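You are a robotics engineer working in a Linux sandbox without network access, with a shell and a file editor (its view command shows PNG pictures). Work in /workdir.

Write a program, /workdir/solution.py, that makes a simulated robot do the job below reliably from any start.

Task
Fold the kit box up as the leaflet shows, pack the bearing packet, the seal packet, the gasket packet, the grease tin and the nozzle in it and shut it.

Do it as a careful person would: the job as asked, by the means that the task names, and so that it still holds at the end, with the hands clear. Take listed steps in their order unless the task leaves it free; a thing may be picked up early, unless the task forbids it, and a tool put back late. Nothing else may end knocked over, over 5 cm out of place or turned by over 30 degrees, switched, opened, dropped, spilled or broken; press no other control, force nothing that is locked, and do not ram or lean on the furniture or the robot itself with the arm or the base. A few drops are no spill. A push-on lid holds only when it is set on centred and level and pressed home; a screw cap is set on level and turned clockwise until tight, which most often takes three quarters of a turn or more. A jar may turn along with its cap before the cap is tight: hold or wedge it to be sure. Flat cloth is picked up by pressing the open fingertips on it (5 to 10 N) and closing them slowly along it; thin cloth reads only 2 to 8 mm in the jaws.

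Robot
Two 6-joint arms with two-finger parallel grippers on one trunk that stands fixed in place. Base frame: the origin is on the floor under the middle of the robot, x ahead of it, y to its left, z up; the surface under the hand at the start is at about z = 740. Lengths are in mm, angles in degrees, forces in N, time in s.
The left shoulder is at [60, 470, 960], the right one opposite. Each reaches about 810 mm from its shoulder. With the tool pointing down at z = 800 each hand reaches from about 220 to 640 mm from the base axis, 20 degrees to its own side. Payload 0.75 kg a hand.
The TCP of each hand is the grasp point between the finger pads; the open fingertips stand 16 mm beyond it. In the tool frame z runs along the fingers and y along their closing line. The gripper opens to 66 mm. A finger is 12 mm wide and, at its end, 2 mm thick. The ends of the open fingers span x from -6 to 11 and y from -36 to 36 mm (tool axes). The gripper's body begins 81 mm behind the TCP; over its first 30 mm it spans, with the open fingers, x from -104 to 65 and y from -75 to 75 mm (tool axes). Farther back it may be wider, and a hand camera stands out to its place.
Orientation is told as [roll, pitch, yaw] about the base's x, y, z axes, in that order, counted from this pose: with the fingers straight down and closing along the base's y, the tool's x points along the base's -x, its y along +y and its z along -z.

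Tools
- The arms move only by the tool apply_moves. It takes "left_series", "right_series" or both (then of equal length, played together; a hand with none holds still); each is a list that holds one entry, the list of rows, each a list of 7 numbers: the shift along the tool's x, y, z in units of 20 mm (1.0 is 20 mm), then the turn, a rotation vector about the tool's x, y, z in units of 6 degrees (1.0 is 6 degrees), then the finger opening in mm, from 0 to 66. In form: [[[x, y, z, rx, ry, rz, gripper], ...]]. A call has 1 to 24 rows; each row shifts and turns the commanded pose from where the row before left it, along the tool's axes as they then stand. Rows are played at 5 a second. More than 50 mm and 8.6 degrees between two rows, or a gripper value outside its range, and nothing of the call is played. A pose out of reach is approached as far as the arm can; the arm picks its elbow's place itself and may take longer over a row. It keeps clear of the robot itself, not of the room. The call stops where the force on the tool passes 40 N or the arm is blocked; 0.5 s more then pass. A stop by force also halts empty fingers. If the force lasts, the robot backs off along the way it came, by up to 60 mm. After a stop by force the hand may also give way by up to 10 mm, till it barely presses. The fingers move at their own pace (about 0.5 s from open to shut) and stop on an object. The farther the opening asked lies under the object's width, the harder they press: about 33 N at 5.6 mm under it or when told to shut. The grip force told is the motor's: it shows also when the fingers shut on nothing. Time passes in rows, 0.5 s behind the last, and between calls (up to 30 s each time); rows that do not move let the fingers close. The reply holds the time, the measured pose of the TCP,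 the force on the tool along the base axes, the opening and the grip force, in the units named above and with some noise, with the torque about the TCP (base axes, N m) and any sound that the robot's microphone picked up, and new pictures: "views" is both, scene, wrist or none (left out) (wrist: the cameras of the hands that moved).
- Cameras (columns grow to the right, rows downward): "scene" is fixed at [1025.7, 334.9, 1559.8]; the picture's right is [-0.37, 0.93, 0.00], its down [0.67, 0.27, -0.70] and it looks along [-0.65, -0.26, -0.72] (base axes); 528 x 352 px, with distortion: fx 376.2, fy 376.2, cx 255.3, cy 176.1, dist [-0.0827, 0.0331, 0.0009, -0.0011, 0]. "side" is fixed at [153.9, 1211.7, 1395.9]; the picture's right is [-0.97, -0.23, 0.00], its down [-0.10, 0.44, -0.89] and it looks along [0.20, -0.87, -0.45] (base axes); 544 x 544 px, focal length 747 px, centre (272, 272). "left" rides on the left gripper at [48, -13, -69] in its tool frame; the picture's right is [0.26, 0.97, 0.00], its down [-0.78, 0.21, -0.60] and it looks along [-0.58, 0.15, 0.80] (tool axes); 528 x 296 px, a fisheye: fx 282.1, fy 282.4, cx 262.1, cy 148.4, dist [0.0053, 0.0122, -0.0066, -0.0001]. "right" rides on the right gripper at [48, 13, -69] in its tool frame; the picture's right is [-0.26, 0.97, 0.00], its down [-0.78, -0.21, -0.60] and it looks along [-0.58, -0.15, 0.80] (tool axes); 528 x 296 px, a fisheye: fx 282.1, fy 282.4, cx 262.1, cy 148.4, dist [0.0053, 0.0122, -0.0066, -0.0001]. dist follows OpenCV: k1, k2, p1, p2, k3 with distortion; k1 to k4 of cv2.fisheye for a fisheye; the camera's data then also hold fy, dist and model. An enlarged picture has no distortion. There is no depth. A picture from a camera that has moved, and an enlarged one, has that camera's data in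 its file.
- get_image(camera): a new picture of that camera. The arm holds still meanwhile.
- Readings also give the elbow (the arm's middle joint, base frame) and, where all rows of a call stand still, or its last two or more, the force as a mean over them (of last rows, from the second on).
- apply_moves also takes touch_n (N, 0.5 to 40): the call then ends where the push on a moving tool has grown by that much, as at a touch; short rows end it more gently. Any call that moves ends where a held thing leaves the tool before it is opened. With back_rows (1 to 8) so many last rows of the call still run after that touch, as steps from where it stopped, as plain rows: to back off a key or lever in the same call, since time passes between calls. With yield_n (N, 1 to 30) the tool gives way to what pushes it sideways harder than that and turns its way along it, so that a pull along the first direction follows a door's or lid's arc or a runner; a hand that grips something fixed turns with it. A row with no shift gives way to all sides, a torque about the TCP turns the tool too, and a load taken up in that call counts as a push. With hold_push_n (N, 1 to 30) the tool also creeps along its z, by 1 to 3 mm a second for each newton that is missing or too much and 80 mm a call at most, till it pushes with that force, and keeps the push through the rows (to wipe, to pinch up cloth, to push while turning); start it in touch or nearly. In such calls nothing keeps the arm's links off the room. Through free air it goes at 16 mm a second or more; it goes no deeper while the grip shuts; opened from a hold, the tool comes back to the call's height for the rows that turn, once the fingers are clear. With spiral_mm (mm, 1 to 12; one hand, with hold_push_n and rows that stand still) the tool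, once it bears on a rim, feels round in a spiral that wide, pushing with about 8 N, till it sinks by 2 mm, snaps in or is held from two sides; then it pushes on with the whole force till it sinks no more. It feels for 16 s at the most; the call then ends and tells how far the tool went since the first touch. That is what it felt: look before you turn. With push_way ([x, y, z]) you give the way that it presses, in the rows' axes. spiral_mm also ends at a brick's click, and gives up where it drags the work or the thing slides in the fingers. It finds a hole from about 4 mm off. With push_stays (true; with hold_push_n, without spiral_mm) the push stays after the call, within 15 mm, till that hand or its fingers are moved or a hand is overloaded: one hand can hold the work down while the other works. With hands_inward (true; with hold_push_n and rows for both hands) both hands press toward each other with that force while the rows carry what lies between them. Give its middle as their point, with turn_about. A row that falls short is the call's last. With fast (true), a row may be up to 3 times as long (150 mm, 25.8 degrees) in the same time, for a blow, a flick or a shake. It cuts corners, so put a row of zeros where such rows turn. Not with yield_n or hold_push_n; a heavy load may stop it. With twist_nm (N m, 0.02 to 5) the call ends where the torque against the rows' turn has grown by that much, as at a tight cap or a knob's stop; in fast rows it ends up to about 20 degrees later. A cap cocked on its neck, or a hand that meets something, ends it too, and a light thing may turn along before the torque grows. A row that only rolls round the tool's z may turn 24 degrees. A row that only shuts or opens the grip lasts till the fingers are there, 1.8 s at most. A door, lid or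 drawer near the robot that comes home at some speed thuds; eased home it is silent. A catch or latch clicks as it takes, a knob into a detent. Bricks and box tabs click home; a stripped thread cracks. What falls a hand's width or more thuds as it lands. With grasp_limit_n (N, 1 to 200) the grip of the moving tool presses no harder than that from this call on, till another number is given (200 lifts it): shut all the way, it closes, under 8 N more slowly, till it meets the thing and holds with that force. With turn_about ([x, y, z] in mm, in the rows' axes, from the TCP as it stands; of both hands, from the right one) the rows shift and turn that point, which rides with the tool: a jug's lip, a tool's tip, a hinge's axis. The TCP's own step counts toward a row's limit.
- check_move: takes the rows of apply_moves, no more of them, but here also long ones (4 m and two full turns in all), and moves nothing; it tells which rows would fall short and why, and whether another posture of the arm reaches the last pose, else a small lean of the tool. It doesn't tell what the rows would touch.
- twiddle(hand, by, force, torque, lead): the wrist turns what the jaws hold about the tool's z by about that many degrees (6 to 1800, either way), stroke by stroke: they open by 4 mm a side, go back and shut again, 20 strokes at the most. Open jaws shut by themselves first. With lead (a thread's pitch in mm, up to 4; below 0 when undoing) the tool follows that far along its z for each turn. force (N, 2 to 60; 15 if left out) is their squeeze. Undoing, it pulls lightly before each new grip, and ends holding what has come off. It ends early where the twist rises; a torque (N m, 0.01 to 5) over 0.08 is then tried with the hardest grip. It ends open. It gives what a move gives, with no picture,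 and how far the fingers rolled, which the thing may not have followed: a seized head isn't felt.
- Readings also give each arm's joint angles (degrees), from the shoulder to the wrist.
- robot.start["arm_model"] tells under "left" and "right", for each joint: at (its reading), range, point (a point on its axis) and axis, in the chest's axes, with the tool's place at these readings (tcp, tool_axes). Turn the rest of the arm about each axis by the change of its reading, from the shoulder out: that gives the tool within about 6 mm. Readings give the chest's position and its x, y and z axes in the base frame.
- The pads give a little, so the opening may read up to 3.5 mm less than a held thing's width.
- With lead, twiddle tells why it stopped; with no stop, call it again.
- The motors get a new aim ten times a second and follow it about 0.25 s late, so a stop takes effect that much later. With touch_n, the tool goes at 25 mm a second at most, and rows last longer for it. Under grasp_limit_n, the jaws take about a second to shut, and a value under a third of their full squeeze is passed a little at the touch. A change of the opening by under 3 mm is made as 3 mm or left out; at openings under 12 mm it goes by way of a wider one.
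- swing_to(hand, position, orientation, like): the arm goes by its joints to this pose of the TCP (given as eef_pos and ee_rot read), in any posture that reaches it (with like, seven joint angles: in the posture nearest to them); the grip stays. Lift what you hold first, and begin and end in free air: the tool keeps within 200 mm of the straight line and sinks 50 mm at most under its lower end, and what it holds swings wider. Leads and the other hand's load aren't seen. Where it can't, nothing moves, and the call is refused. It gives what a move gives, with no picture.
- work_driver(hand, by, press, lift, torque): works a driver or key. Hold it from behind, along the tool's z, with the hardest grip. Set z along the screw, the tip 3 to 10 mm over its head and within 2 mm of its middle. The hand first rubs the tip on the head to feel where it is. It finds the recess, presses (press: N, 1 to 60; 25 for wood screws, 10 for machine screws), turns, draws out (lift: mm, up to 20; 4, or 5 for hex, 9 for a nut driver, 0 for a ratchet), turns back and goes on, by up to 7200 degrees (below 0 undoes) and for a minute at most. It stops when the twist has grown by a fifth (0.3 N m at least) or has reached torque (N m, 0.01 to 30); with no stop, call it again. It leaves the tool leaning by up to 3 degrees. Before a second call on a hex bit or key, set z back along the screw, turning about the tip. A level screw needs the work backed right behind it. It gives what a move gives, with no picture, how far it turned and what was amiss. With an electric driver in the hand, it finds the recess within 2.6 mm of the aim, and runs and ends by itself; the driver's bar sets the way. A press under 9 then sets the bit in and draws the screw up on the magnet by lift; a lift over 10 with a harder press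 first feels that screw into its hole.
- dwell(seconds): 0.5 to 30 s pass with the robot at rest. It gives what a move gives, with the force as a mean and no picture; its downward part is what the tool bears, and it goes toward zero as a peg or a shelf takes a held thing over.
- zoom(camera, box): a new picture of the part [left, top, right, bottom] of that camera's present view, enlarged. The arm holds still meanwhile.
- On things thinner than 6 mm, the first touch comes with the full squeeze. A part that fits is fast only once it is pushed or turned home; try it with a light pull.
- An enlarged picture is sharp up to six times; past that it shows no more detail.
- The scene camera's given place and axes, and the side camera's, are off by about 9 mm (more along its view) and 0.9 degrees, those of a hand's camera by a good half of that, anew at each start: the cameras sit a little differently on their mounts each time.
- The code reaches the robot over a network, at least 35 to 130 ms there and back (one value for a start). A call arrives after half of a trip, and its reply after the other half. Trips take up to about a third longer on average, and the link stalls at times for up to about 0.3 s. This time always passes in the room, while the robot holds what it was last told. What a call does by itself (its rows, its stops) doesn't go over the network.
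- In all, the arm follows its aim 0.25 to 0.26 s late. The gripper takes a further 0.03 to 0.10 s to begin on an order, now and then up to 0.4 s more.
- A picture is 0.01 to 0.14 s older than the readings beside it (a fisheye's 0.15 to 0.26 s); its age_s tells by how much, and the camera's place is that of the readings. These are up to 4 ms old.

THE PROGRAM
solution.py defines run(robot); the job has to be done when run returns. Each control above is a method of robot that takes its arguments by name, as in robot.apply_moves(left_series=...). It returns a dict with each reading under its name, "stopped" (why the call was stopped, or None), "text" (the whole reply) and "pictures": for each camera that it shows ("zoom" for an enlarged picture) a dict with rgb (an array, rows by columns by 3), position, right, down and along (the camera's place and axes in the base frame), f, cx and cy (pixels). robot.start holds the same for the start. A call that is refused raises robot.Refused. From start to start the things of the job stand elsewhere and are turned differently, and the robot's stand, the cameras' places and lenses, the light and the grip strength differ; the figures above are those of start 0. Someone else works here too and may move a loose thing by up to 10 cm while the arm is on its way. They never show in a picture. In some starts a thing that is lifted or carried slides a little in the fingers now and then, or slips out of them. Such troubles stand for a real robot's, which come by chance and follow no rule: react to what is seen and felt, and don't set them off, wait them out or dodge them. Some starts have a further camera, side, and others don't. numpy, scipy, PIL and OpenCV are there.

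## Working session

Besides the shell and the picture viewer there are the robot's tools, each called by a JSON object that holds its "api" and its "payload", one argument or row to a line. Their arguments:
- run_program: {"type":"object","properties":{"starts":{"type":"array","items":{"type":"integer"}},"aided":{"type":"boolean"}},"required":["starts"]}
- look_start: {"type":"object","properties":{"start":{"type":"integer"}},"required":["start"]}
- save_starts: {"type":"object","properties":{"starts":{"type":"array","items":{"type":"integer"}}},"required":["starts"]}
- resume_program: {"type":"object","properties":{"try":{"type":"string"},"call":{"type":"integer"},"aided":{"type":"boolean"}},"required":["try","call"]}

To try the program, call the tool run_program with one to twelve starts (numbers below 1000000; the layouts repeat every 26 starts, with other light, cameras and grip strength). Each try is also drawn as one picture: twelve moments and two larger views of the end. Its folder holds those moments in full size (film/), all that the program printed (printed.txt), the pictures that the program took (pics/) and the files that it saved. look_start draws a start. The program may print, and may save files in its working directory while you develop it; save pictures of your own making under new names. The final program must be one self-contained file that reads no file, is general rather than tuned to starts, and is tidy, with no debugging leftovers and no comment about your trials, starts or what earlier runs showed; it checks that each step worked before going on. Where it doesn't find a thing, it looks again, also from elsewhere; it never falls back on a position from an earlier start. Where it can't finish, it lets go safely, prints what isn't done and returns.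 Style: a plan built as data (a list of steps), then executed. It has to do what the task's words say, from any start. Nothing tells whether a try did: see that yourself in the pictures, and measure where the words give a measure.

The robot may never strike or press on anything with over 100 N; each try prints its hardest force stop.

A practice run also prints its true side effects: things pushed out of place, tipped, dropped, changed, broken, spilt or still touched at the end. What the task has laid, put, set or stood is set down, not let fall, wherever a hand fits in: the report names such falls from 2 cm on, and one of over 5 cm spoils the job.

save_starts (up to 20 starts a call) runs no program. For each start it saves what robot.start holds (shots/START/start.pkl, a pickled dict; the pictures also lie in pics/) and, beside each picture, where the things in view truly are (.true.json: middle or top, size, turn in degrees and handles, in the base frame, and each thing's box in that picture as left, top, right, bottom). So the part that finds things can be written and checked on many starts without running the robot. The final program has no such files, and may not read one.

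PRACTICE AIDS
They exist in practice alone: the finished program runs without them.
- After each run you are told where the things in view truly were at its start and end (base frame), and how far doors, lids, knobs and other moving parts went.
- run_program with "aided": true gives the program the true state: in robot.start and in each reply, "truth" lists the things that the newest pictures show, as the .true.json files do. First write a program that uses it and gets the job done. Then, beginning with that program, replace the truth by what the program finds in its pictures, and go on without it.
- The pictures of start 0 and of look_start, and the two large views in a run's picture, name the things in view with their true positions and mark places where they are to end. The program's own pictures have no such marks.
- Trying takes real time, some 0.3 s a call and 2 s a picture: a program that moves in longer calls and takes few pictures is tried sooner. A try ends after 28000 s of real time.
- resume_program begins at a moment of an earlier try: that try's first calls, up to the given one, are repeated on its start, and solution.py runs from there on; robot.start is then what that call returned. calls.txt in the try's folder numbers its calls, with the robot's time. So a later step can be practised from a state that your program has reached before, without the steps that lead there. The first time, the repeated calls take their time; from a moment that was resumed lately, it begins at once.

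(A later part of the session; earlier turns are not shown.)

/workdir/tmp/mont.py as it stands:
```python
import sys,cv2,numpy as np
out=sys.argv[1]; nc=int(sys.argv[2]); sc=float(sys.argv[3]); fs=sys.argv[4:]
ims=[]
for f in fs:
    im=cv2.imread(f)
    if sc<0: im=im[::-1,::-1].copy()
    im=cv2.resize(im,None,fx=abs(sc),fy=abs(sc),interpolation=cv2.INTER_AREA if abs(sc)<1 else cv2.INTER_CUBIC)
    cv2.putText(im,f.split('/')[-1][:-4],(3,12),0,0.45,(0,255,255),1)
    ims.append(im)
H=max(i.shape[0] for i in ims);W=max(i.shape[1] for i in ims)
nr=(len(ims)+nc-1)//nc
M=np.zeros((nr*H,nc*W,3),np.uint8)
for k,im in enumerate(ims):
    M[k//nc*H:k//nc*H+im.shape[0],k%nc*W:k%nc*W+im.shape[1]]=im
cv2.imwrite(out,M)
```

View /workdir/tmp/m.png

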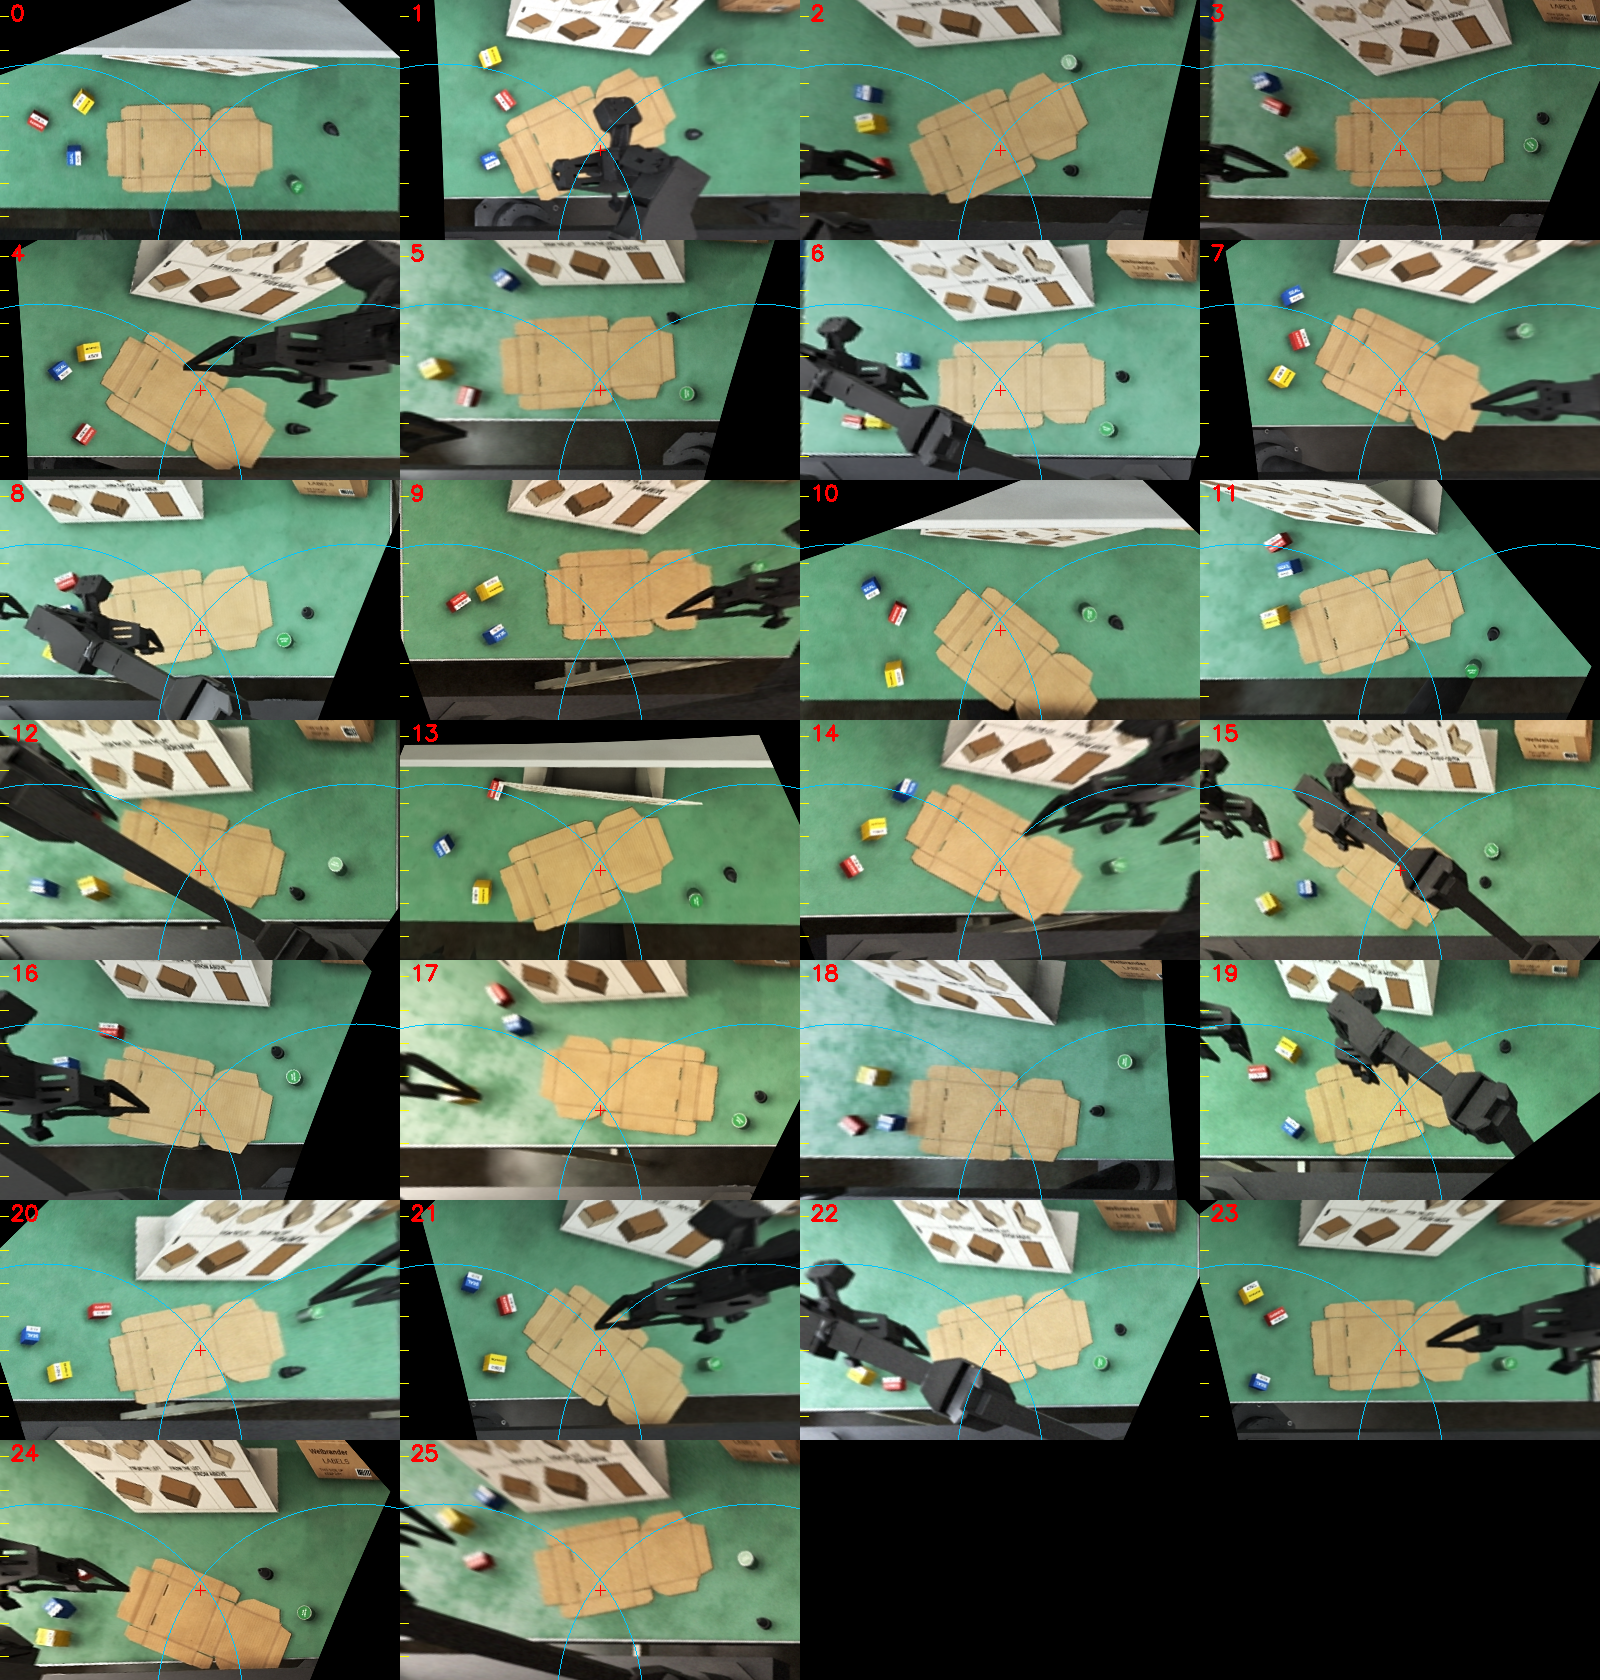

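```bash
cd /workdir
cat > dev/base1.py <<'E'
import numpy as np, json, pickle, cv2
from scipy.spatial.transform import Rotation as Rot
np.set_printoptions(precision=1, suppress=True, linewidth=220)
R0=np.diag([-1.,1,-1])
def rot(axis,deg): return Rot.from_rotvec(np.radians(deg)*np.asarray(axis,float)).as_matrix()
EX,EY,EZ=np.eye(3)
def R_of(rpy): return Rot.from_euler('xyz',rpy,degrees=True).as_matrix()@R0
def rpy_of(R): return Rot.from_matrix(R@R0).as_euler('xyz',degrees=True)
T0=rot(EY,-90)@R0
MIR=np.diag([1.,-1,1])
SH=np.array([60.,-470,960])
def fk(h,q,full=False):
    A=rot(EZ,q[0]);e=SH+A@rot(EY,q[1])@[60,0,300];F=A@rot(EY,q[1]+q[2]-90);w=e+F[:,0]*300
    G=F@rot(EX,q[3]);Hh=G@rot(EY,q[4]);R=Hh@rot(EX,q[5])@T0;p=w+R[:,2]*200
    if full:
        ax=np.array([EZ,A[:,1],A[:,1],F[:,0],G[:,1],Hh[:,0]]);pt=np.array([SH,SH,e,w,w,w])
        if h=='left': ax=-ax@MIR;pt=pt@MIR;p=MIR@p
        return np.vstack([np.cross(ax,(p-pt)/1000).T,ax.T])
    if h=='left': return MIR@p,MIR@R@MIR
    return p,R
def ik(h,p,R):
    if h=='left': p=MIR@p;R=MIR@R@MIR
    w=p-200*R[:,2]-SH;q1=np.degrees(np.arctan2(w[1],w[0]));r=np.hypot(w[0],w[1]);d=np.hypot(r,w[2]);L=np.hypot(60,300)
    if d>L+300: return None,d
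    a=np.degrees(np.arccos((L*L+d*d-9e4)/(2*L*d)));b=np.degrees(np.arccos((L*L+9e4-d*d)/(600*L)))
    q2=90-np.degrees(np.arctan2(w[2],r))-a-11.31;q3=180-b+11.31
    M=(rot(EZ,q1)@rot(EY,q2+q3-90)).T@R@T0.T
    q5=np.degrees(np.arccos(np.clip(M[0,0],-1,1)));q4=np.degrees(np.arctan2(M[1,0],-M[2,0]));q6=np.degrees(np.arctan2(M[0,1],M[0,2]))
    return np.array([q1,q2,q3,q4,q5,q6]),d
def tool(zdir,ydir):
    z=np.asarray(zdir,float);z=z/np.linalg.norm(z);y=np.asarray(ydir,float);y=y-z*(y@z);y/=np.linalg.norm(y)
    return np.c_[np.cross(y,z),y,z]
LOG=[]
def log(*a):
    with open('log.txt','a') as f: print(*a,file=f)
def proj(pic,P):
    d=np.atleast_2d(P)-pic['position']
    x,y,z=d@pic['right'],d@pic['down'],d@pic['along']
    if pic.get('model')=='fisheye':
        r=np.hypot(x,y)+1e-9;t=np.arctan2(r,z);k=pic['dist'];s=t*(1+k[0]*t**2+k[1]*t**4+k[2]*t**6+k[3]*t**8)/r
        return np.c_[pic['cx']+pic['f']*x*s,pic['cy']+pic['fy']*y*s]
    x=x/z;y=y/z
    if pic.get('model')=='radial':
        k1,k2,p1,p2,k3=pic['dist'];r=np.minimum(x*x+y*y,2);s=1+k1*r+k2*r*r
        x,y=x*s+2*p1*x*y+p2*(r+2*x*x),y*s+p1*(r+2*y*y)+2*p2*x*y
    return np.c_[pic['cx']+pic['f']*x,pic['cy']+pic.get('fy',pic['f'])*y]
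SHORT={'left side':'LS','right side':'RS','left front ear':'LFE','right front ear':'RFE','left back ear':'LBE','right back ear':'RBE','front wall':'FW','wall top':'WT','inner wall':'IW','back wall':'BW','lid':'LID','left lid wing':'LW','right lid wing':'RW','lid flap':'FL'}
def truth_str(tr):
    o=[]
    for t in tr or []:
        if t['name']=='kit box': o.insert(0,f"box{t['centre']} y{t['yaw']} t{t['tilt']}")
        elif 'now' in t: o.append(f"{SHORT[t['name'][8:]]}={t['now']:.0f}")
    return ' '.join(o[:1]+sorted(o[1:]))
class A:
    def __init__(s,robot):
        s.r=robot; s.last=robot.start; s.g={h:66. for h in ('left','right')}
        s.cmd={h:s.pose(h) for h in s.g}
        s.scene=robot.start['pictures'].get('scene');s.n=0
    def pose(s,h): return np.array(s.last[h+'_eef_pos']),R_of(s.last[h+'_ee_rot'])
    def truth(s): return {t['name']:t for t in s.last['truth']}
    def frame(s):
        t=s.truth()['kit box'];s.c=np.array([*t['centre'][:2],740.]);s.B=rot(EZ,t['yaw']+180)
    def W(s,p): return s.c+s.B@np.asarray(p,float)
    def show(s,h,tag=''):
        l=s.last;p,R=s.pose(h);cp,cR=s.cmd[h]
        ex=[x for x in l['text'].split('\n') if not x.startswith(('left','right','chest','t:'))]
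        log(s.n,tag,h[0],'t',l['t'],p,'e',p-cp,np.degrees(Rot.from_matrix(R@cR.T).as_rotvec()),'F',np.array(l[h+'_wrist_force']),'w',l[h+'_width'],l[h+'_gripper_force'],l['stopped'] or '',*ex,'|',truth_str(l.get('truth')))
    def rows(s,h,path,step=30,turn=7.5):
        p0,Ra=s.cmd[h];rows=[]
        for p1,Rb,g in path:
            if ik(h,p1,Rb)[1]>600: log('FAR',h,p1,ik(h,p1,Rb)[1])
            rv=Rot.from_matrix(Ra.T@Rb).as_rotvec()
            n=max(1,int(np.ceil(np.linalg.norm(p1-p0)/step)),int(np.ceil(np.degrees(np.linalg.norm(rv))/turn)))
            R=Ra
            for i in range(n):
                d=R.T@(p1-p0)/n/20
                rows.append([*map(float,d),*map(float,np.degrees(rv)/n/6),float(g)])
                R=R@Rot.from_rotvec(rv/n).as_matrix()
            p0,Ra=p1,Rb;s.g[h]=g
        s.cmd[h]=(p0,Ra)
        return rows
    def path(s,h,path,tag='',step=30,turn=7.5,**kw):
        rows=s.rows(h,path,step,turn)
        for i in range(0,len(rows),24):
            s.last=s.r.apply_moves(**{h+'_series':[rows[i:i+24]]},**kw);s.n+=1
            LOG.append((h,rows[i:i+24],kw,s.cmd[h],{k:v for k,v in s.last.items() if k!='pictures'}))
            if s.last['stopped']: break
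        s.show(h,tag)
        if s.last['stopped'] or 'hold_push_n' in kw: s.cmd[h]=s.pose(h)
    def go(s,h,p,R=None,g=None,at=(0,0,0),**kw):
        R=s.cmd[h][1] if R is None else R
        s.path(h,[(np.asarray(p,float)-R@at,R,s.g[h] if g is None else g)],**kw)
    def by(s,h,d,g=None,**kw): s.go(h,s.cmd[h][0]+d,None,g,**kw)
    def swing(s,h,d_axis,c,deg,g=None,n=None,**kw):
        p,R=s.cmd[h];n=n or int(np.ceil(abs(deg)/6))
        s.path(h,[(c+rot(d_axis,deg*i/n)@(p-c),rot(d_axis,deg*i/n)@R,s.g[h] if g is None else g) for i in range(1,n+1)],**kw)
    def snap(s,P,half=150,cam='scene'):
        pic=s.r.start['pictures'][cam];u,v=proj(pic,P)[0];w=half*pic['f']/np.linalg.norm(P-pic['position'])
        r=s.r.zoom(camera=cam,box=[int(u-w),int(v-w*.66),int(u+w),int(v+w*.66)]);s.n+=1
        log(s.n,'snap',truth_str(r.get('truth')))
    def pic(s,cam):
        r=s.r.get_image(camera=cam);s.n+=1
        log(s.n,'pic',cam,truth_str(r.get('truth')));return r['pictures'][cam]
    def save(s): pickle.dump(LOG,open('calls.pkl','wb'))
E
cat > tmp/t.py <<'E'
exec(open('dev/base1.py').read())
for s in (0,5):
    d=pickle.load(open(f'shots/{s}/start.pkl','rb'))
    for h in ('left','right'):
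        q=np.delete(d['arm_model'][h]['at'],2);p,R=fk(h,q)
        print(q,p,d[h+'_eef_pos'],rpy_of(R),d[h+'_ee_rot'],ik(h,p,R))
def ray(pic,u,v):
    x=cv2.undistortPoints(np.array([[[u,v]]],float),np.array([[pic['f'],0,pic['cx']],[0,pic['fy'],pic['cy']],[0,0,1]]),pic['dist'])[0,0]
    return pic['along']+x[0]*pic['right']+x[1]*pic['down']
for s,pts in ((13,[(38,112),(38,128),(250,116)]),(0,[(107,94),(465,188),(465,198)]),(18,[(140,350),(222,100)]),(6,[(180,130),(246,340)])):
    pic=pickle.load(open(f'shots/{s}/start.pkl','rb'))['pictures']['scene']
    for u,v in pts:
        r=ray(pic,u,v);print(s,[pic['position']+r*(z-pic['position'][2])/r[2] for z in (800,833)])
E
python3 tmp/t.py
cat dev/base1.py > solution.py; cat >> solution.py <<'E'
def run(robot):
    a=A(robot);a.frame();B=a.B;W=a.W
    TIP=np.array([2,0,16.])
    Rr=rot(EZ,50)@rot(EY,-25)@R0
    a.go('right',W([20,-60,60]),Rr,0,at=TIP,tag='over')
    a.go('right',W([20,-60,15]),Rr,0,at=TIP)
    for z in (8,4,0,-4): a.go('right',W([20,-60,z]),Rr,0,at=TIP,tag=f'z{z}')
    # left: near side, closing line along X, lean outward 20
    Rl=B@rot(EY,-20)@tool([0,0,-1],[1,0,0])
    F=np.array([2,-33,16.])
    a.go('left',W([-145,45,70]),Rl,66,at=F,tag='over')
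    a.go('left',W([-145,45,15]),at=F)
    for z in (6,2,-2,-5): a.go('left',W([-145,45,z]),at=F,tag=f'z{z}')
    a.pic('left');a.snap(W([-80,0,20]))
    for x in (-138,-132,-128,-124): a.go('left',W([x,45,-3]),at=F,tag=f'x{x}')
    a.pic('left')
    for x,z in ((-124,3),(-124,8),(-124,14),(-124,20),(-120,26),(-112,32)): a.go('left',W([x,45,z]),at=F,tag=f'x{x} z{z}')
    a.pic('left');a.snap(W([-80,0,20]))
    a.go('left',W([-150,45,40]),at=F,tag='rel')
    a.pic('left');a.snap(W([-80,0,20]))
    a.save()
E
```

```text
[ 25.2   3.1 100.1   0.1  78.   25. ] [389.  314.6 987.8] [388.8, 315.0, 988.0] [ 0.4  1.1 -0.2] [0.4, 1.1, -0.1] (array([ 25.2,   3.1, 100.1,   0.1,  78. ,  25. ]), np.float64(432.83712766292825))
[56.2 36.1 54.   0.1 91.3 55.6] [349.1 -37.5 967.1] [349.0, -37.6, 967.6] [-1.1  0.9  0.6] [-1.1, 0.8, 0.6] (array([56.2, 36.1, 54. ,  0.1, 91.4, 55.6]), np.float64(564.4195201255028))
[34.1 15.7 84.2 -0.  81.3 33.9] [416.2 229.  981. ] [415.9, 229.3, 981.3] [ 0.7  1.  -0.2] [0.7, 1.0, -0.2] (array([34.1, 15.7, 84.2, -0. , 81.3, 33.9]), np.float64(487.3540511583995))
[ 61.8  25.5  53.4   0.  102.4  61.4] [ 283.4  -52.8 1062.4] [283.5, -53.1, 1062.8] [-1.2  0.6  0.4] [-1.1, 0.6, 0.3] (array([ 61.8,  25.5,  53.4,   0. , 102.4,  61.4]), np.float64(565.4710096373517))
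13 [array([ 121.3, -641.7,  800. ]), array([ 162.3, -612.2,  833. ])]
13 [array([ 194.9, -611.8,  800. ]), array([ 232.8, -583.6,  833. ])]
13 [array([127.1,   2. , 800. ]), array([167.9,   3.9, 833. ])]
0 [array([ 154.9, -594.1,  800. ]), array([ 192.7, -553.7,  833. ])]
0 [array([166.4, 623.7, 800. ]), array([203.7, 611.2, 833. ])]
0 [array([206. , 623.8, 800. ]), array([241.6, 611.3, 833. ])]
18 [array([ 204.8, -548.9,  800. ]), array([ 216.7, -563.1,  833. ])]
18 [array([208.9, 410.1, 800. ]), array([220.6, 345. , 833. ])]
6 [array([147.1, 494.5, 800. ]), array([142.2, 448.2, 833. ])]
6 [array([ 138.3, -561.3,  800. ]), array([ 133.6, -578.3,  833. ])]
```

{"api": "run_program", "payload": {
  "starts": [0],
  "aided": true
}}

```text
start 0: the program ran to its end; ended at 23 s after 30 calls; force stops 0; side effects: kit box is still touched; picture: runs/006_start0/film.png
truly, at the start (base frame, mm): kit box middle [395.0, 81.0, 741.0], turned -178.0 degrees; bearing packet middle [542.0, 337.0, 754.0], turned 144.0 degrees; kit box inside top [395.0, 80.0, 743.0], turned -178.0 degrees; seal packet middle [380.0, 363.0, 753.0], turned 2.0 degrees; gasket packet middle [480.0, 474.0, 749.0], turned 61.0 degrees; grease tin middle [295.0, -305.0, 751.0], turned -36.0 degrees; nozzle middle [463.0, -413.0, 755.0], turned -95.0 degrees; kit box back wall middle [398.0, -24.0, 741.0], turned to -0.0 degrees (shut 90.0, open 0.0); kit box right back ear middle [288.0, -26.0, 741.0], turned to 0.0 degrees (shut 90.0, open 0.0); kit box lid middle [401.0, -124.0, 741.0], turned to 0.0 degrees (shut 90.0, open 0.0); kit box right lid wing middle [301.0, -130.0, 741.0], turned to 0.0 degrees (shut 90.0, open 0.0); kit box inner wall middle [391.0, 240.0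, 741.0], turned to 0.0 degrees (shut 90.0, open 0.0); kit box right side middle [285.0, 78.0, 741.0], turned to 0.0 degrees (shut 90.0, open 0.0); kit box wall top middle [392.0, 213.0, 741.0], turned to -0.0 degrees (shut 90.0, open 0.0); kit box left back ear middle [508.0, -20.0, 741.0], turned to 0.0 degrees (shut 90.0, open 0.0); kit box front wall middle [392.0, 187.0, 741.0], turned to -0.0 degrees (shut 90.0, open 0.0)
truly, at the end (base frame, mm): kit box middle [397.0, 83.0, 741.0], turned -178.0 degrees; bearing packet middle [542.0, 337.0, 754.0], turned 144.0 degrees; kit box inside top [397.0, 81.0, 743.0], turned -178.0 degrees; seal packet middle [380.0, 363.0, 753.0], turned 2.0 degrees; gasket packet middle [480.0, 474.0, 749.0], turned 61.0 degrees; grease tin middle [295.0, -305.0, 751.0], turned -36.0 degrees; nozzle middle [463.0, -413.0, 755.0], turned -95.0 degrees; kit box back wall middle [400.0, -22.0, 741.0], turned to 0.0 degrees (shut 90.0, open 0.0); kit box right front ear middle [283.0, 187.0, 742.0], turned to -0.0 degrees (shut 90.0, open 0.0); kit box right side middle [286.0, 80.0, 742.0], turned to 0.0 degrees (shut 90.0, open 0.0); kit box left back ear middle [509.0, -19.0, 742.0], turned to 0.0 degrees (shut 90.0, open 0.0); kit box left side middle [507.0, 86.0, 742.0], turned to 0.0 degrees (shut 90.0, open 0.0); kit box right back ear middle [290.0, -25.0, 742.0], turned to 0.0 degrees (shut 90.0, open 0.0); kit box front wall middle [394.0, 188.0, 742.0], turned to -0.0 degrees (shut 90.0, open 0.0); kit box lid middle [402.0, -122.0, 741.0], turned to -0.0 degrees (shut 90.0, open 0.0); kit box wall top middle [393.0, 215.0, 742.0], turned to -0.0 degrees (shut 90.0, open 0.0)
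truly, parts that move: kit box back wall turns from 90 (shut) to 0 (open) degrees: -0 at the start, -0 to -0 on the way, 0 at the end; kit box right back ear turns from 90 (shut) to 0 (open) degrees: 0 at the start, 0 to 0 on the way, 0 at the end; kit box lid turns from 90 (shut) to 0 (open) degrees: 0 at the start, 0 to 0 on the way, -0 at the end; kit box right lid wing turns from 90 (shut) to 0 (open) degrees: 0 at the start, 0 to 0 on the way, 0 at the end; kit box inner wall turns from 90 (shut) to 0 (open) degrees: 0 at the start, 0 to 0 on the way, -0 at the end; kit box right side turns from 90 (shut) to 0 (open) degrees: 0 at the start, 0 to 0 on the way, 0 at the end; kit box wall top turns from 90 (shut) to 0 (open) degrees: -0 at the start, -0 to -0 on the way, -0 at the end; kit box left back ear turns from 90 (shut) to 0 (open) degrees: 0 at the start, 0 to 0 on the way, 0 at the end
```

```bash
cd /workdir; R=runs/006_start0; cut -d'|' -f1 $R/log.txt; python3 tmp/mont.py tmp/m.png 3 1 $(ls $R/pics/*.png | tail -n +5)
```

```text
1 over r t 2.2 [412.8  21.8 823.3] e [-1.1  3.9  8. ] [ 0.5  0.  -0.3] F [-1.   2.3  2. ] w 0.0 25.6  
2  r t 3.2 [413.2  23.3 779.3] e [-0.7  5.4  9. ] [ 0.8 -0.   0. ] F [-0.4  1.1  1.3] w 0.0 25.9  
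3 z8 r t 4.0 [413.2  22.9 772.4] e [-0.7  5.   9.1] [ 0.9 -0.2  0.1] F [0.7 0.4 2.1] w 0.0 25.9  
4 z4 r t 4.8 [413.5  22.3 767.1] e [-0.4  4.4  7.8] [ 0.8 -0.1  0. ] F [ 0.9 -0.2  1.3] w 0.0 25.8  
5 z0 r t 5.6 [413.3  21.7 762.3] e [-0.6  3.8  7. ] [ 0.7 -0.1  0.1] F [-1.4 -1.4  2. ] w 0.0 25.9  
6 z-4 r t 6.4 [413.9  22.5 762.3] e [-0.   4.6 11. ] [ 0.9 -0.3  0.2] F [-3.8 -5.   7.7] w 0.0 26.2  
7 over l t 9.4 [274.9 123.2 837.7] e [0.8 3.4 1.4] [ 0.2 -0.5  0.7] F [-1.3  3.8  0.7] w 65.9 0.0  
8  l t 10.4 [277.5 116.8 785.9] e [ 3.4 -3.   4.6] [-0.2 -0.7 -0.1] F [ 0.1 -0.7  2.6] w 65.9 0.0  
9 z6 l t 11.2 [277.3 116.6 776.6] e [ 3.2 -3.2  4.3] [-0.3 -0.8 -0.3] F [ 0.4 -0.2  1.4] w 65.9 0.1  
10 z2 l t 12.0 [277.2 116.8 776.2] e [ 3.1 -3.   7.9] [-0.3 -0.8 -0.3] F [ 0.2 -0.7  2.3] w 65.9 0.0  
11 z-2 l t 12.8 [277.2 116.9 776.1] e [ 3.1 -2.9 11.8] [-0.2 -0.8 -0.3] F [ 0.2 -1.2  1.5] w 65.9 0.1  
12 z-5 l t 13.6 [277.4 117.3 775.9] e [ 3.3 -2.5 14.6] [-0.2 -0.8 -0.3] F [ 0.2 -1.1  2.2] w 65.9 0.1  
13 pic left box[396.0, 82.0, 741.0] y-178.0 t0 BW=0 FW=0 LBE=0 LID=-0 LS=0 RBE=0 RFE=0 RS=0 WT=-0
14 snap box[396.0, 82.0, 741.0] y-178.0 t0 BW=0 FW=0 LBE=0 LID=-0 LS=0 RBE=0 RFE=0 RS=0 WT=-0
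15 x-138 l t 14.6 [282.4 121.  775.7] e [ 1.3  1.  12.4] [ 0.1 -0.6 -0. ] F [-1.5  1.9  1.2] w 65.9 0.0  
16 x-132 l t 15.4 [287.9 122.7 774.7] e [ 0.8  2.4 11.4] [ 0.3 -0.6  0.1] F [-1.6  3.7  2. ] w 65.9 0.1  
17 x-128 l t 16.2 [292.4 121.8 774.8] e [ 1.3  1.4 11.5] [ 0.2 -0.6 -0. ] F [-2.9  5.2  1.4] w 65.9 0.1  
18 x-124 l t 17.0 [296.9 122.6 774.5] e [ 1.8  2.1 11.2] [ 0.3 -0.6  0.1] F [-2.9  4.2  2.9] w 65.9 0.0  
19 pic left box[396.0, 83.0, 741.0] y-178.0 t0 BW=0 FW=-0 IW=-0 LBE=0 LS=0 RBE=0 RFE=0 RS=0 WT=-0
20 x-124 z3 l t 17.9 [295.8 124.5 774.4] e [0.7 4.  5.1] [ 0.9 -0.3 -0. ] F [-0.1  0.2 -2.2] w 65.9 0.0  
21 x-124 z8 l t 18.7 [295.2 126.  776.1] e [0.1 5.5 1.8] [ 1.3 -0.1  0.1] F [-0.1  0.8 -3.8] w 65.9 0.0  
22 x-124 z14 l t 19.5 [295.3 126.1 781.7] e [0.2 5.6 1.4] [ 1.4 -0.   0.1] F [-0.4  0.5 -4.5] w 65.9 0.0  
23 x-124 z20 l t 20.3 [295.4 126.1 788. ] e [0.3 5.6 1.7] [ 1.4 -0.   0.2] F [ 0.   0.8 -4. ] w 65.9 0.1  
24 x-120 z26 l t 21.1 [297.5 126.  794.1] e [-1.6  5.3  1.8] [1.4 0.  0. ] F [-0.5  0.4 -1.9] w 65.9 0.1  
25 x-112 z32 l t 21.9 [305.6 125.3 799.9] e [-1.5  4.3  1.6] [ 1.5  0.1 -0.1] F [ 0.   0.4 -3.9] w 65.9 0.1  
26 pic left box[397.0, 83.0, 741.0] y-178.0 t0 BW=0 FW=-0 IW=-0 LBE=0 LS=0 RBE=0 RFE=-0 RS=0 WT=-0
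27 snap box[397.0, 83.0, 741.0] y-178.0 t0 BW=0 FW=-0 IW=-0 LBE=0 LS=0 RBE=0 RFE=-0 RS=0 WT=-0
28 rel l t 23.2 [271.8 120.8 811.4] e [2.7 1.2 5.1] [ 0.7 -0.3 -0.1] F [ 3.1 -4.8 -3.2] w 65.9 0.0  
29 pic left box[397.0, 83.0, 741.0] y-178.0 t0 BW=0 FW=-0 LBE=0 LID=-0 LS=0 RBE=0 RFE=-0 RS=0 WT=-0
30 snap box[397.0, 83.0, 741.0] y-178.0 t0 BW=0 FW=-0 LBE=0 LID=-0 LS=0 RBE=0 RFE=-0 RS=0 WT=-0
```

View /workdir/tmp/m.png

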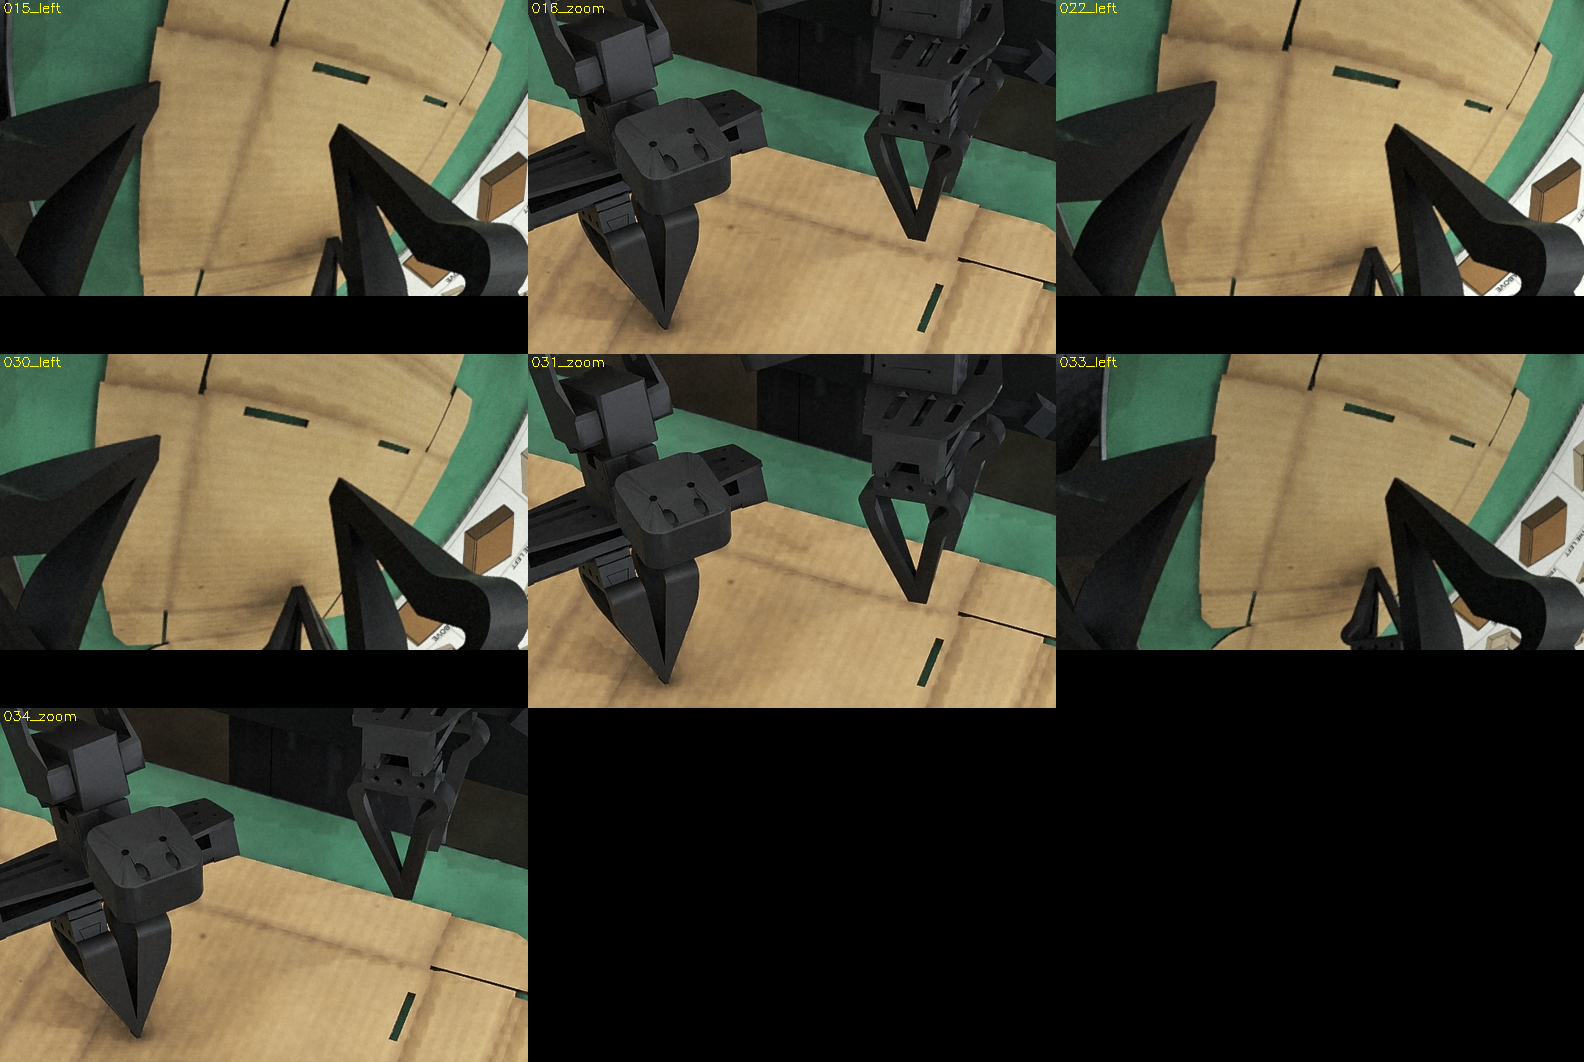

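```bash
cd /workdir; cat dev/base1.py > solution.py; cat >> solution.py <<'E'
def run(robot):
    a=A(robot);a.frame();B=a.B;W=a.W
    rng=np.random.default_rng(int(a.c[0]))
    data=[]
    for h in ('left','right'): a.cmd[h]=(a.cmd[h][0],R0.copy())
    a.go('right',[300,-400,950],R0);a.go('left',[300,400,950],R0)
    for h,sg in (('left',-1),('right',1)):
        n=0
        while n<22:
            p=np.array([rng.uniform(320,500),rng.uniform(-130,130)-sg*50,rng.uniform(800,880)])
            R=rot(EZ,sg*50)@rot(EY,rng.uniform(-40,10))@rot(EX,rng.uniform(-25,25))@rot(EZ,rng.uniform(-110,110))@R0
            q,d=ik(h,p,R)
            if d>585 or q[4]>115 or abs(q[5])>140: continue
            cam=p+R@[48,13*sg,-69];al=R@[-.58,-.15*sg,.8]
            if al[2]>-.5: continue
            hit=cam+al*(740-cam[2])/al[2];hb=B.T@(hit-a.c)
            if abs(hb[0])>110 or not -260<hb[1]<150: continue
            n+=1
            a.go(h,p,R,g=[66,66,0,30][n%4])
            pic=a.pic(h)
            data.append((h,a.cmd[h],{k:v for k,v in a.last.items() if k!='pictures'},pic))
        for k in range(30):
            a.by(h,rng.normal(size=3)*[3,3,2] if k%3 else np.zeros(3))
        a.go(h,[300,-sg*400,950],R0)
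    for x in (330,300,280,260,240,220):
        for R in (R0,tool([0,0,-1],[1,0,0]),tool([0,0,-1],[-1,0,0])):
            p0,Ra=a.cmd['left']
            r1=[*(Ra.T@(np.array([x,150,900])-p0)/20),*(np.degrees(Rot.from_matrix(Ra.T@R).as_rotvec())/6),66]
            r=robot.check_move(left_series=[[[float(v) for v in r1]]+[[0,0,.5,0,0,0,66]]*15])
            log(x,R[:,1],r['text'])
    pickle.dump((data,a.c,a.B,a.truth()),open('data.pkl','wb'))
    a.save()
E
```

```text
(no output)
```

{"api": "run_program", "payload": {
  "starts": [3,6],
  "aided": true
}}

```text
start 3: the program ran to its end; ended at 173 s after 170 calls; force stops 0; side effects: none; picture: runs/007_start3/film.png
truly, at the start (base frame, mm): kit box middle [424.0, 19.0, 741.0], turned -178.0 degrees; bearing packet middle [369.0, 285.0, 754.0], turned 129.0 degrees; kit box inside top [424.0, 18.0, 743.0], turned -178.0 degrees; seal packet middle [592.0, 396.0, 753.0], turned -67.0 degrees; gasket packet middle [522.0, 373.0, 749.0], turned -116.0 degrees; grease tin middle [415.0, -393.0, 751.0], turned -133.0 degrees; nozzle middle [500.0, -419.0, 755.0], turned 162.0 degrees; kit box inner wall middle [419.0, 178.0, 741.0], turned to 0.0 degrees (shut 90.0, open 0.0); kit box wall top middle [420.0, 151.0, 741.0], turned to -0.0 degrees (shut 90.0, open 0.0); kit box front wall middle [421.0, 125.0, 741.0], turned to -0.0 degrees (shut 90.0, open 0.0); kit box right front ear middle [311.0, 124.0, 741.0], turned to -0.0 degrees (shut 90.0, open 0.0); kit box left front ear middle [531.0, 130.0, 741.0], turned to -0.0 degrees (shut 90.0, open 0.0); kit box right back ear middle [317.0, -88.0, 741.0], turned to 0.0 degrees (shut 90.0, open 0.0); kit box right lid wing middle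 [330.0, -192.0, 741.0], turned to 0.0 degrees (shut 90.0, open 0.0); kit box right side middle [314.0, 16.0, 741.0], turned to 0.0 degrees (shut 90.0, open 0.0); kit box back wall middle [427.0, -86.0, 741.0], turned to -0.0 degrees (shut 90.0, open 0.0)
truly, at the end (base frame, mm): kit box middle [424.0, 19.0, 741.0], turned -178.0 degrees; bearing packet middle [369.0, 285.0, 754.0], turned 129.0 degrees; kit box inside top [424.0, 18.0, 743.0], turned -178.0 degrees; seal packet middle [592.0, 396.0, 753.0], turned -67.0 degrees; gasket packet middle [522.0, 373.0, 749.0], turned -116.0 degrees; grease tin middle [415.0, -393.0, 751.0], turned -133.0 degrees; nozzle middle [500.0, -419.0, 755.0], turned 162.0 degrees; kit box left side middle [534.0, 23.0, 741.0], turned to 0.0 degrees (shut 90.0, open 0.0); kit box left front ear middle [531.0, 130.0, 741.0], turned to -0.0 degrees (shut 90.0, open 0.0); kit box left back ear middle [537.0, -82.0, 741.0], turned to 0.0 degrees (shut 90.0, open 0.0); kit box front wall middle [421.0, 125.0, 741.0], turned to -0.0 degrees (shut 90.0, open 0.0); kit box back wall middle [427.0, -86.0, 741.0], turned to -0.0 degrees (shut 90.0, open 0.0); kit box wall top middle [420.0, 151.0, 741.0], turned to -0.0 degrees (shut 90.0, open 0.0); kit box inner wall middle [419.0, 178.0, 741.0], turned to 0.0 degrees (shut 90.0, open 0.0); kit box leaflet middle [766.0, -95.0, 873.0], turned -76.0 degrees; kit box left lid wing middle [530.0, -186.0, 741.0], turned to 0.0 degrees (shut 90.0, open 0.0)
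truly, parts that move: kit box inner wall turns from 90 (shut) to 0 (open) degrees: 0 at the start, 0 to 0 on the way, 0 at the end; kit box wall top turns from 90 (shut) to 0 (open) degrees: -0 at the start, -0 to -0 on the way, -0 at the end; kit box front wall turns from 90 (shut) to 0 (open) degrees: -0 at the start, -0 to -0 on the way, -0 at the end; kit box right front ear turns from 90 (shut) to 0 (open) degrees: -0 at the start, -0 to -0 on the way, -0 at the end; kit box left front ear turns from 90 (shut) to 0 (open) degrees: -0 at the start, -0 to -0 on the way, -0 at the end; kit box right back ear turns from 90 (shut) to 0 (open) degrees: 0 at the start, 0 to 0 on the way, 0 at the end; kit box right lid wing turns from 90 (shut) to 0 (open) degrees: 0 at the start, 0 to 0 on the way, 0 at the end; kit box right side turns from 90 (shut) to 0 (open) degrees: 0 at the start, 0 to 0 on the way, 0 at the end

start 6: the program ran to its end; ended at 178 s after 170 calls; force stops 0; side effects: none; picture: runs/007_start6/film.png
truly, at the start (base frame, mm): kit box middle [417.0, 29.0, 741.0], turned -178.0 degrees; bearing packet middle [303.0, 379.0, 754.0], turned 88.0 degrees; kit box inside top [417.0, 27.0, 743.0], turned -178.0 degrees; seal packet middle [483.0, 292.0, 753.0], turned -178.0 degrees; gasket packet middle [298.0, 456.0, 749.0], turned -98.0 degrees; grease tin middle [280.0, -314.0, 751.0], turned 73.0 degrees; nozzle middle [444.0, -349.0, 755.0], turned 8.0 degrees; kit box inner wall middle [412.0, 187.0, 741.0], turned to 0.0 degrees (shut 90.0, open 0.0); kit box wall top middle [413.0, 161.0, 741.0], turned to -0.0 degrees (shut 90.0, open 0.0); kit box front wall middle [414.0, 134.0, 741.0], turned to -0.0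 degrees (shut 90.0, open 0.0); kit box right front ear middle [304.0, 133.0, 741.0], turned to -0.0 degrees (shut 90.0, open 0.0); kit box right back ear middle [310.0, -79.0, 741.0], turned to 0.0 degrees (shut 90.0, open 0.0); kit box left front ear middle [524.0, 139.0, 741.0], turned to -0.0 degrees (shut 90.0, open 0.0); kit box right side middle [307.0, 25.0, 741.0], turned to 0.0 degrees (shut 90.0, open 0.0); kit box right lid wing middle [323.0, -183.0, 741.0], turned to 0.0 degrees (shut 90.0, open 0.0); kit box back wall middle [420.0, -77.0, 741.0], turned to -0.0 degrees (shut 90.0, open 0.0)
truly, at the end (base frame, mm): kit box middle [420.0, 26.0, 742.0], turned -179.0 degrees; bearing packet middle [303.0, 379.0, 754.0], turned 88.0 degrees; kit box inside top [420.0, 24.0, 743.0], turned -179.0 degrees; seal packet middle [483.0, 292.0, 753.0], turned -178.0 degrees; gasket packet middle [298.0, 456.0, 749.0], turned -98.0 degrees; grease tin middle [280.0, -314.0, 751.0], turned 73.0 degrees; nozzle middle [444.0, -349.0, 755.0], turned 8.0 degrees; kit box back wall middle [423.0, -79.0, 742.0], turned to -0.0 degrees (shut 90.0, open 0.0); kit box right side middle [310.0, 23.0, 742.0], turned to -0.0 degrees (shut 90.0, open 0.0); kit box right back ear middle [313.0, -81.0, 742.0], turned to 0.0 degrees (shut 90.0, open 0.0); kit box lid middle [425.0, -179.0, 741.0], turned to 0.0 degrees (shut 90.0, open 0.0); kit box left back ear middle [532.0, -76.0, 742.0], turned to 0.0 degrees (shut 90.0, open 0.0); kit box right lid wing middle [325.0, -185.0, 742.0], turned to 0.0 degrees (shut 90.0, open 0.0); kit box right front ear middle [308.0, 131.0, 741.0], turned to 0.0 degrees (shut 90.0, open 0.0); kit box front wall middle [418.0, 131.0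, 742.0], turned to 0.0 degrees (shut 90.0, open 0.0); kit box left side middle [530.0, 28.0, 742.0], turned to 0.0 degrees (shut 90.0, open 0.0)
truly, parts that move: kit box inner wall turns from 90 (shut) to 0 (open) degrees: 0 at the start, 0 to 0 on the way, -0 at the end; kit box wall top turns from 90 (shut) to 0 (open) degrees: -0 at the start, -0 to -0 on the way, -0 at the end; kit box front wall turns from 90 (shut) to 0 (open) degrees: -0 at the start, -0 to -0 on the way, 0 at the end; kit box right front ear turns from 90 (shut) to 0 (open) degrees: -0 at the start, -0.1 to -0 on the way, 0 at the end; kit box right back ear turns from 90 (shut) to 0 (open) degrees: 0 at the start, 0 to 0 on the way, 0 at the end; kit box left front ear turns from 90 (shut) to 0 (open) degrees: -0 at the start, -0 to -0 on the way, 0 at the end; kit box right side turns from 90 (shut) to 0 (open) degrees: 0 at the start, -0.1 to 0 on the way, -0 at the end; kit box right lid wing turns from 90 (shut) to 0 (open) degrees: 0 at the start, 0 to 0 on the way, 0 at the end
```

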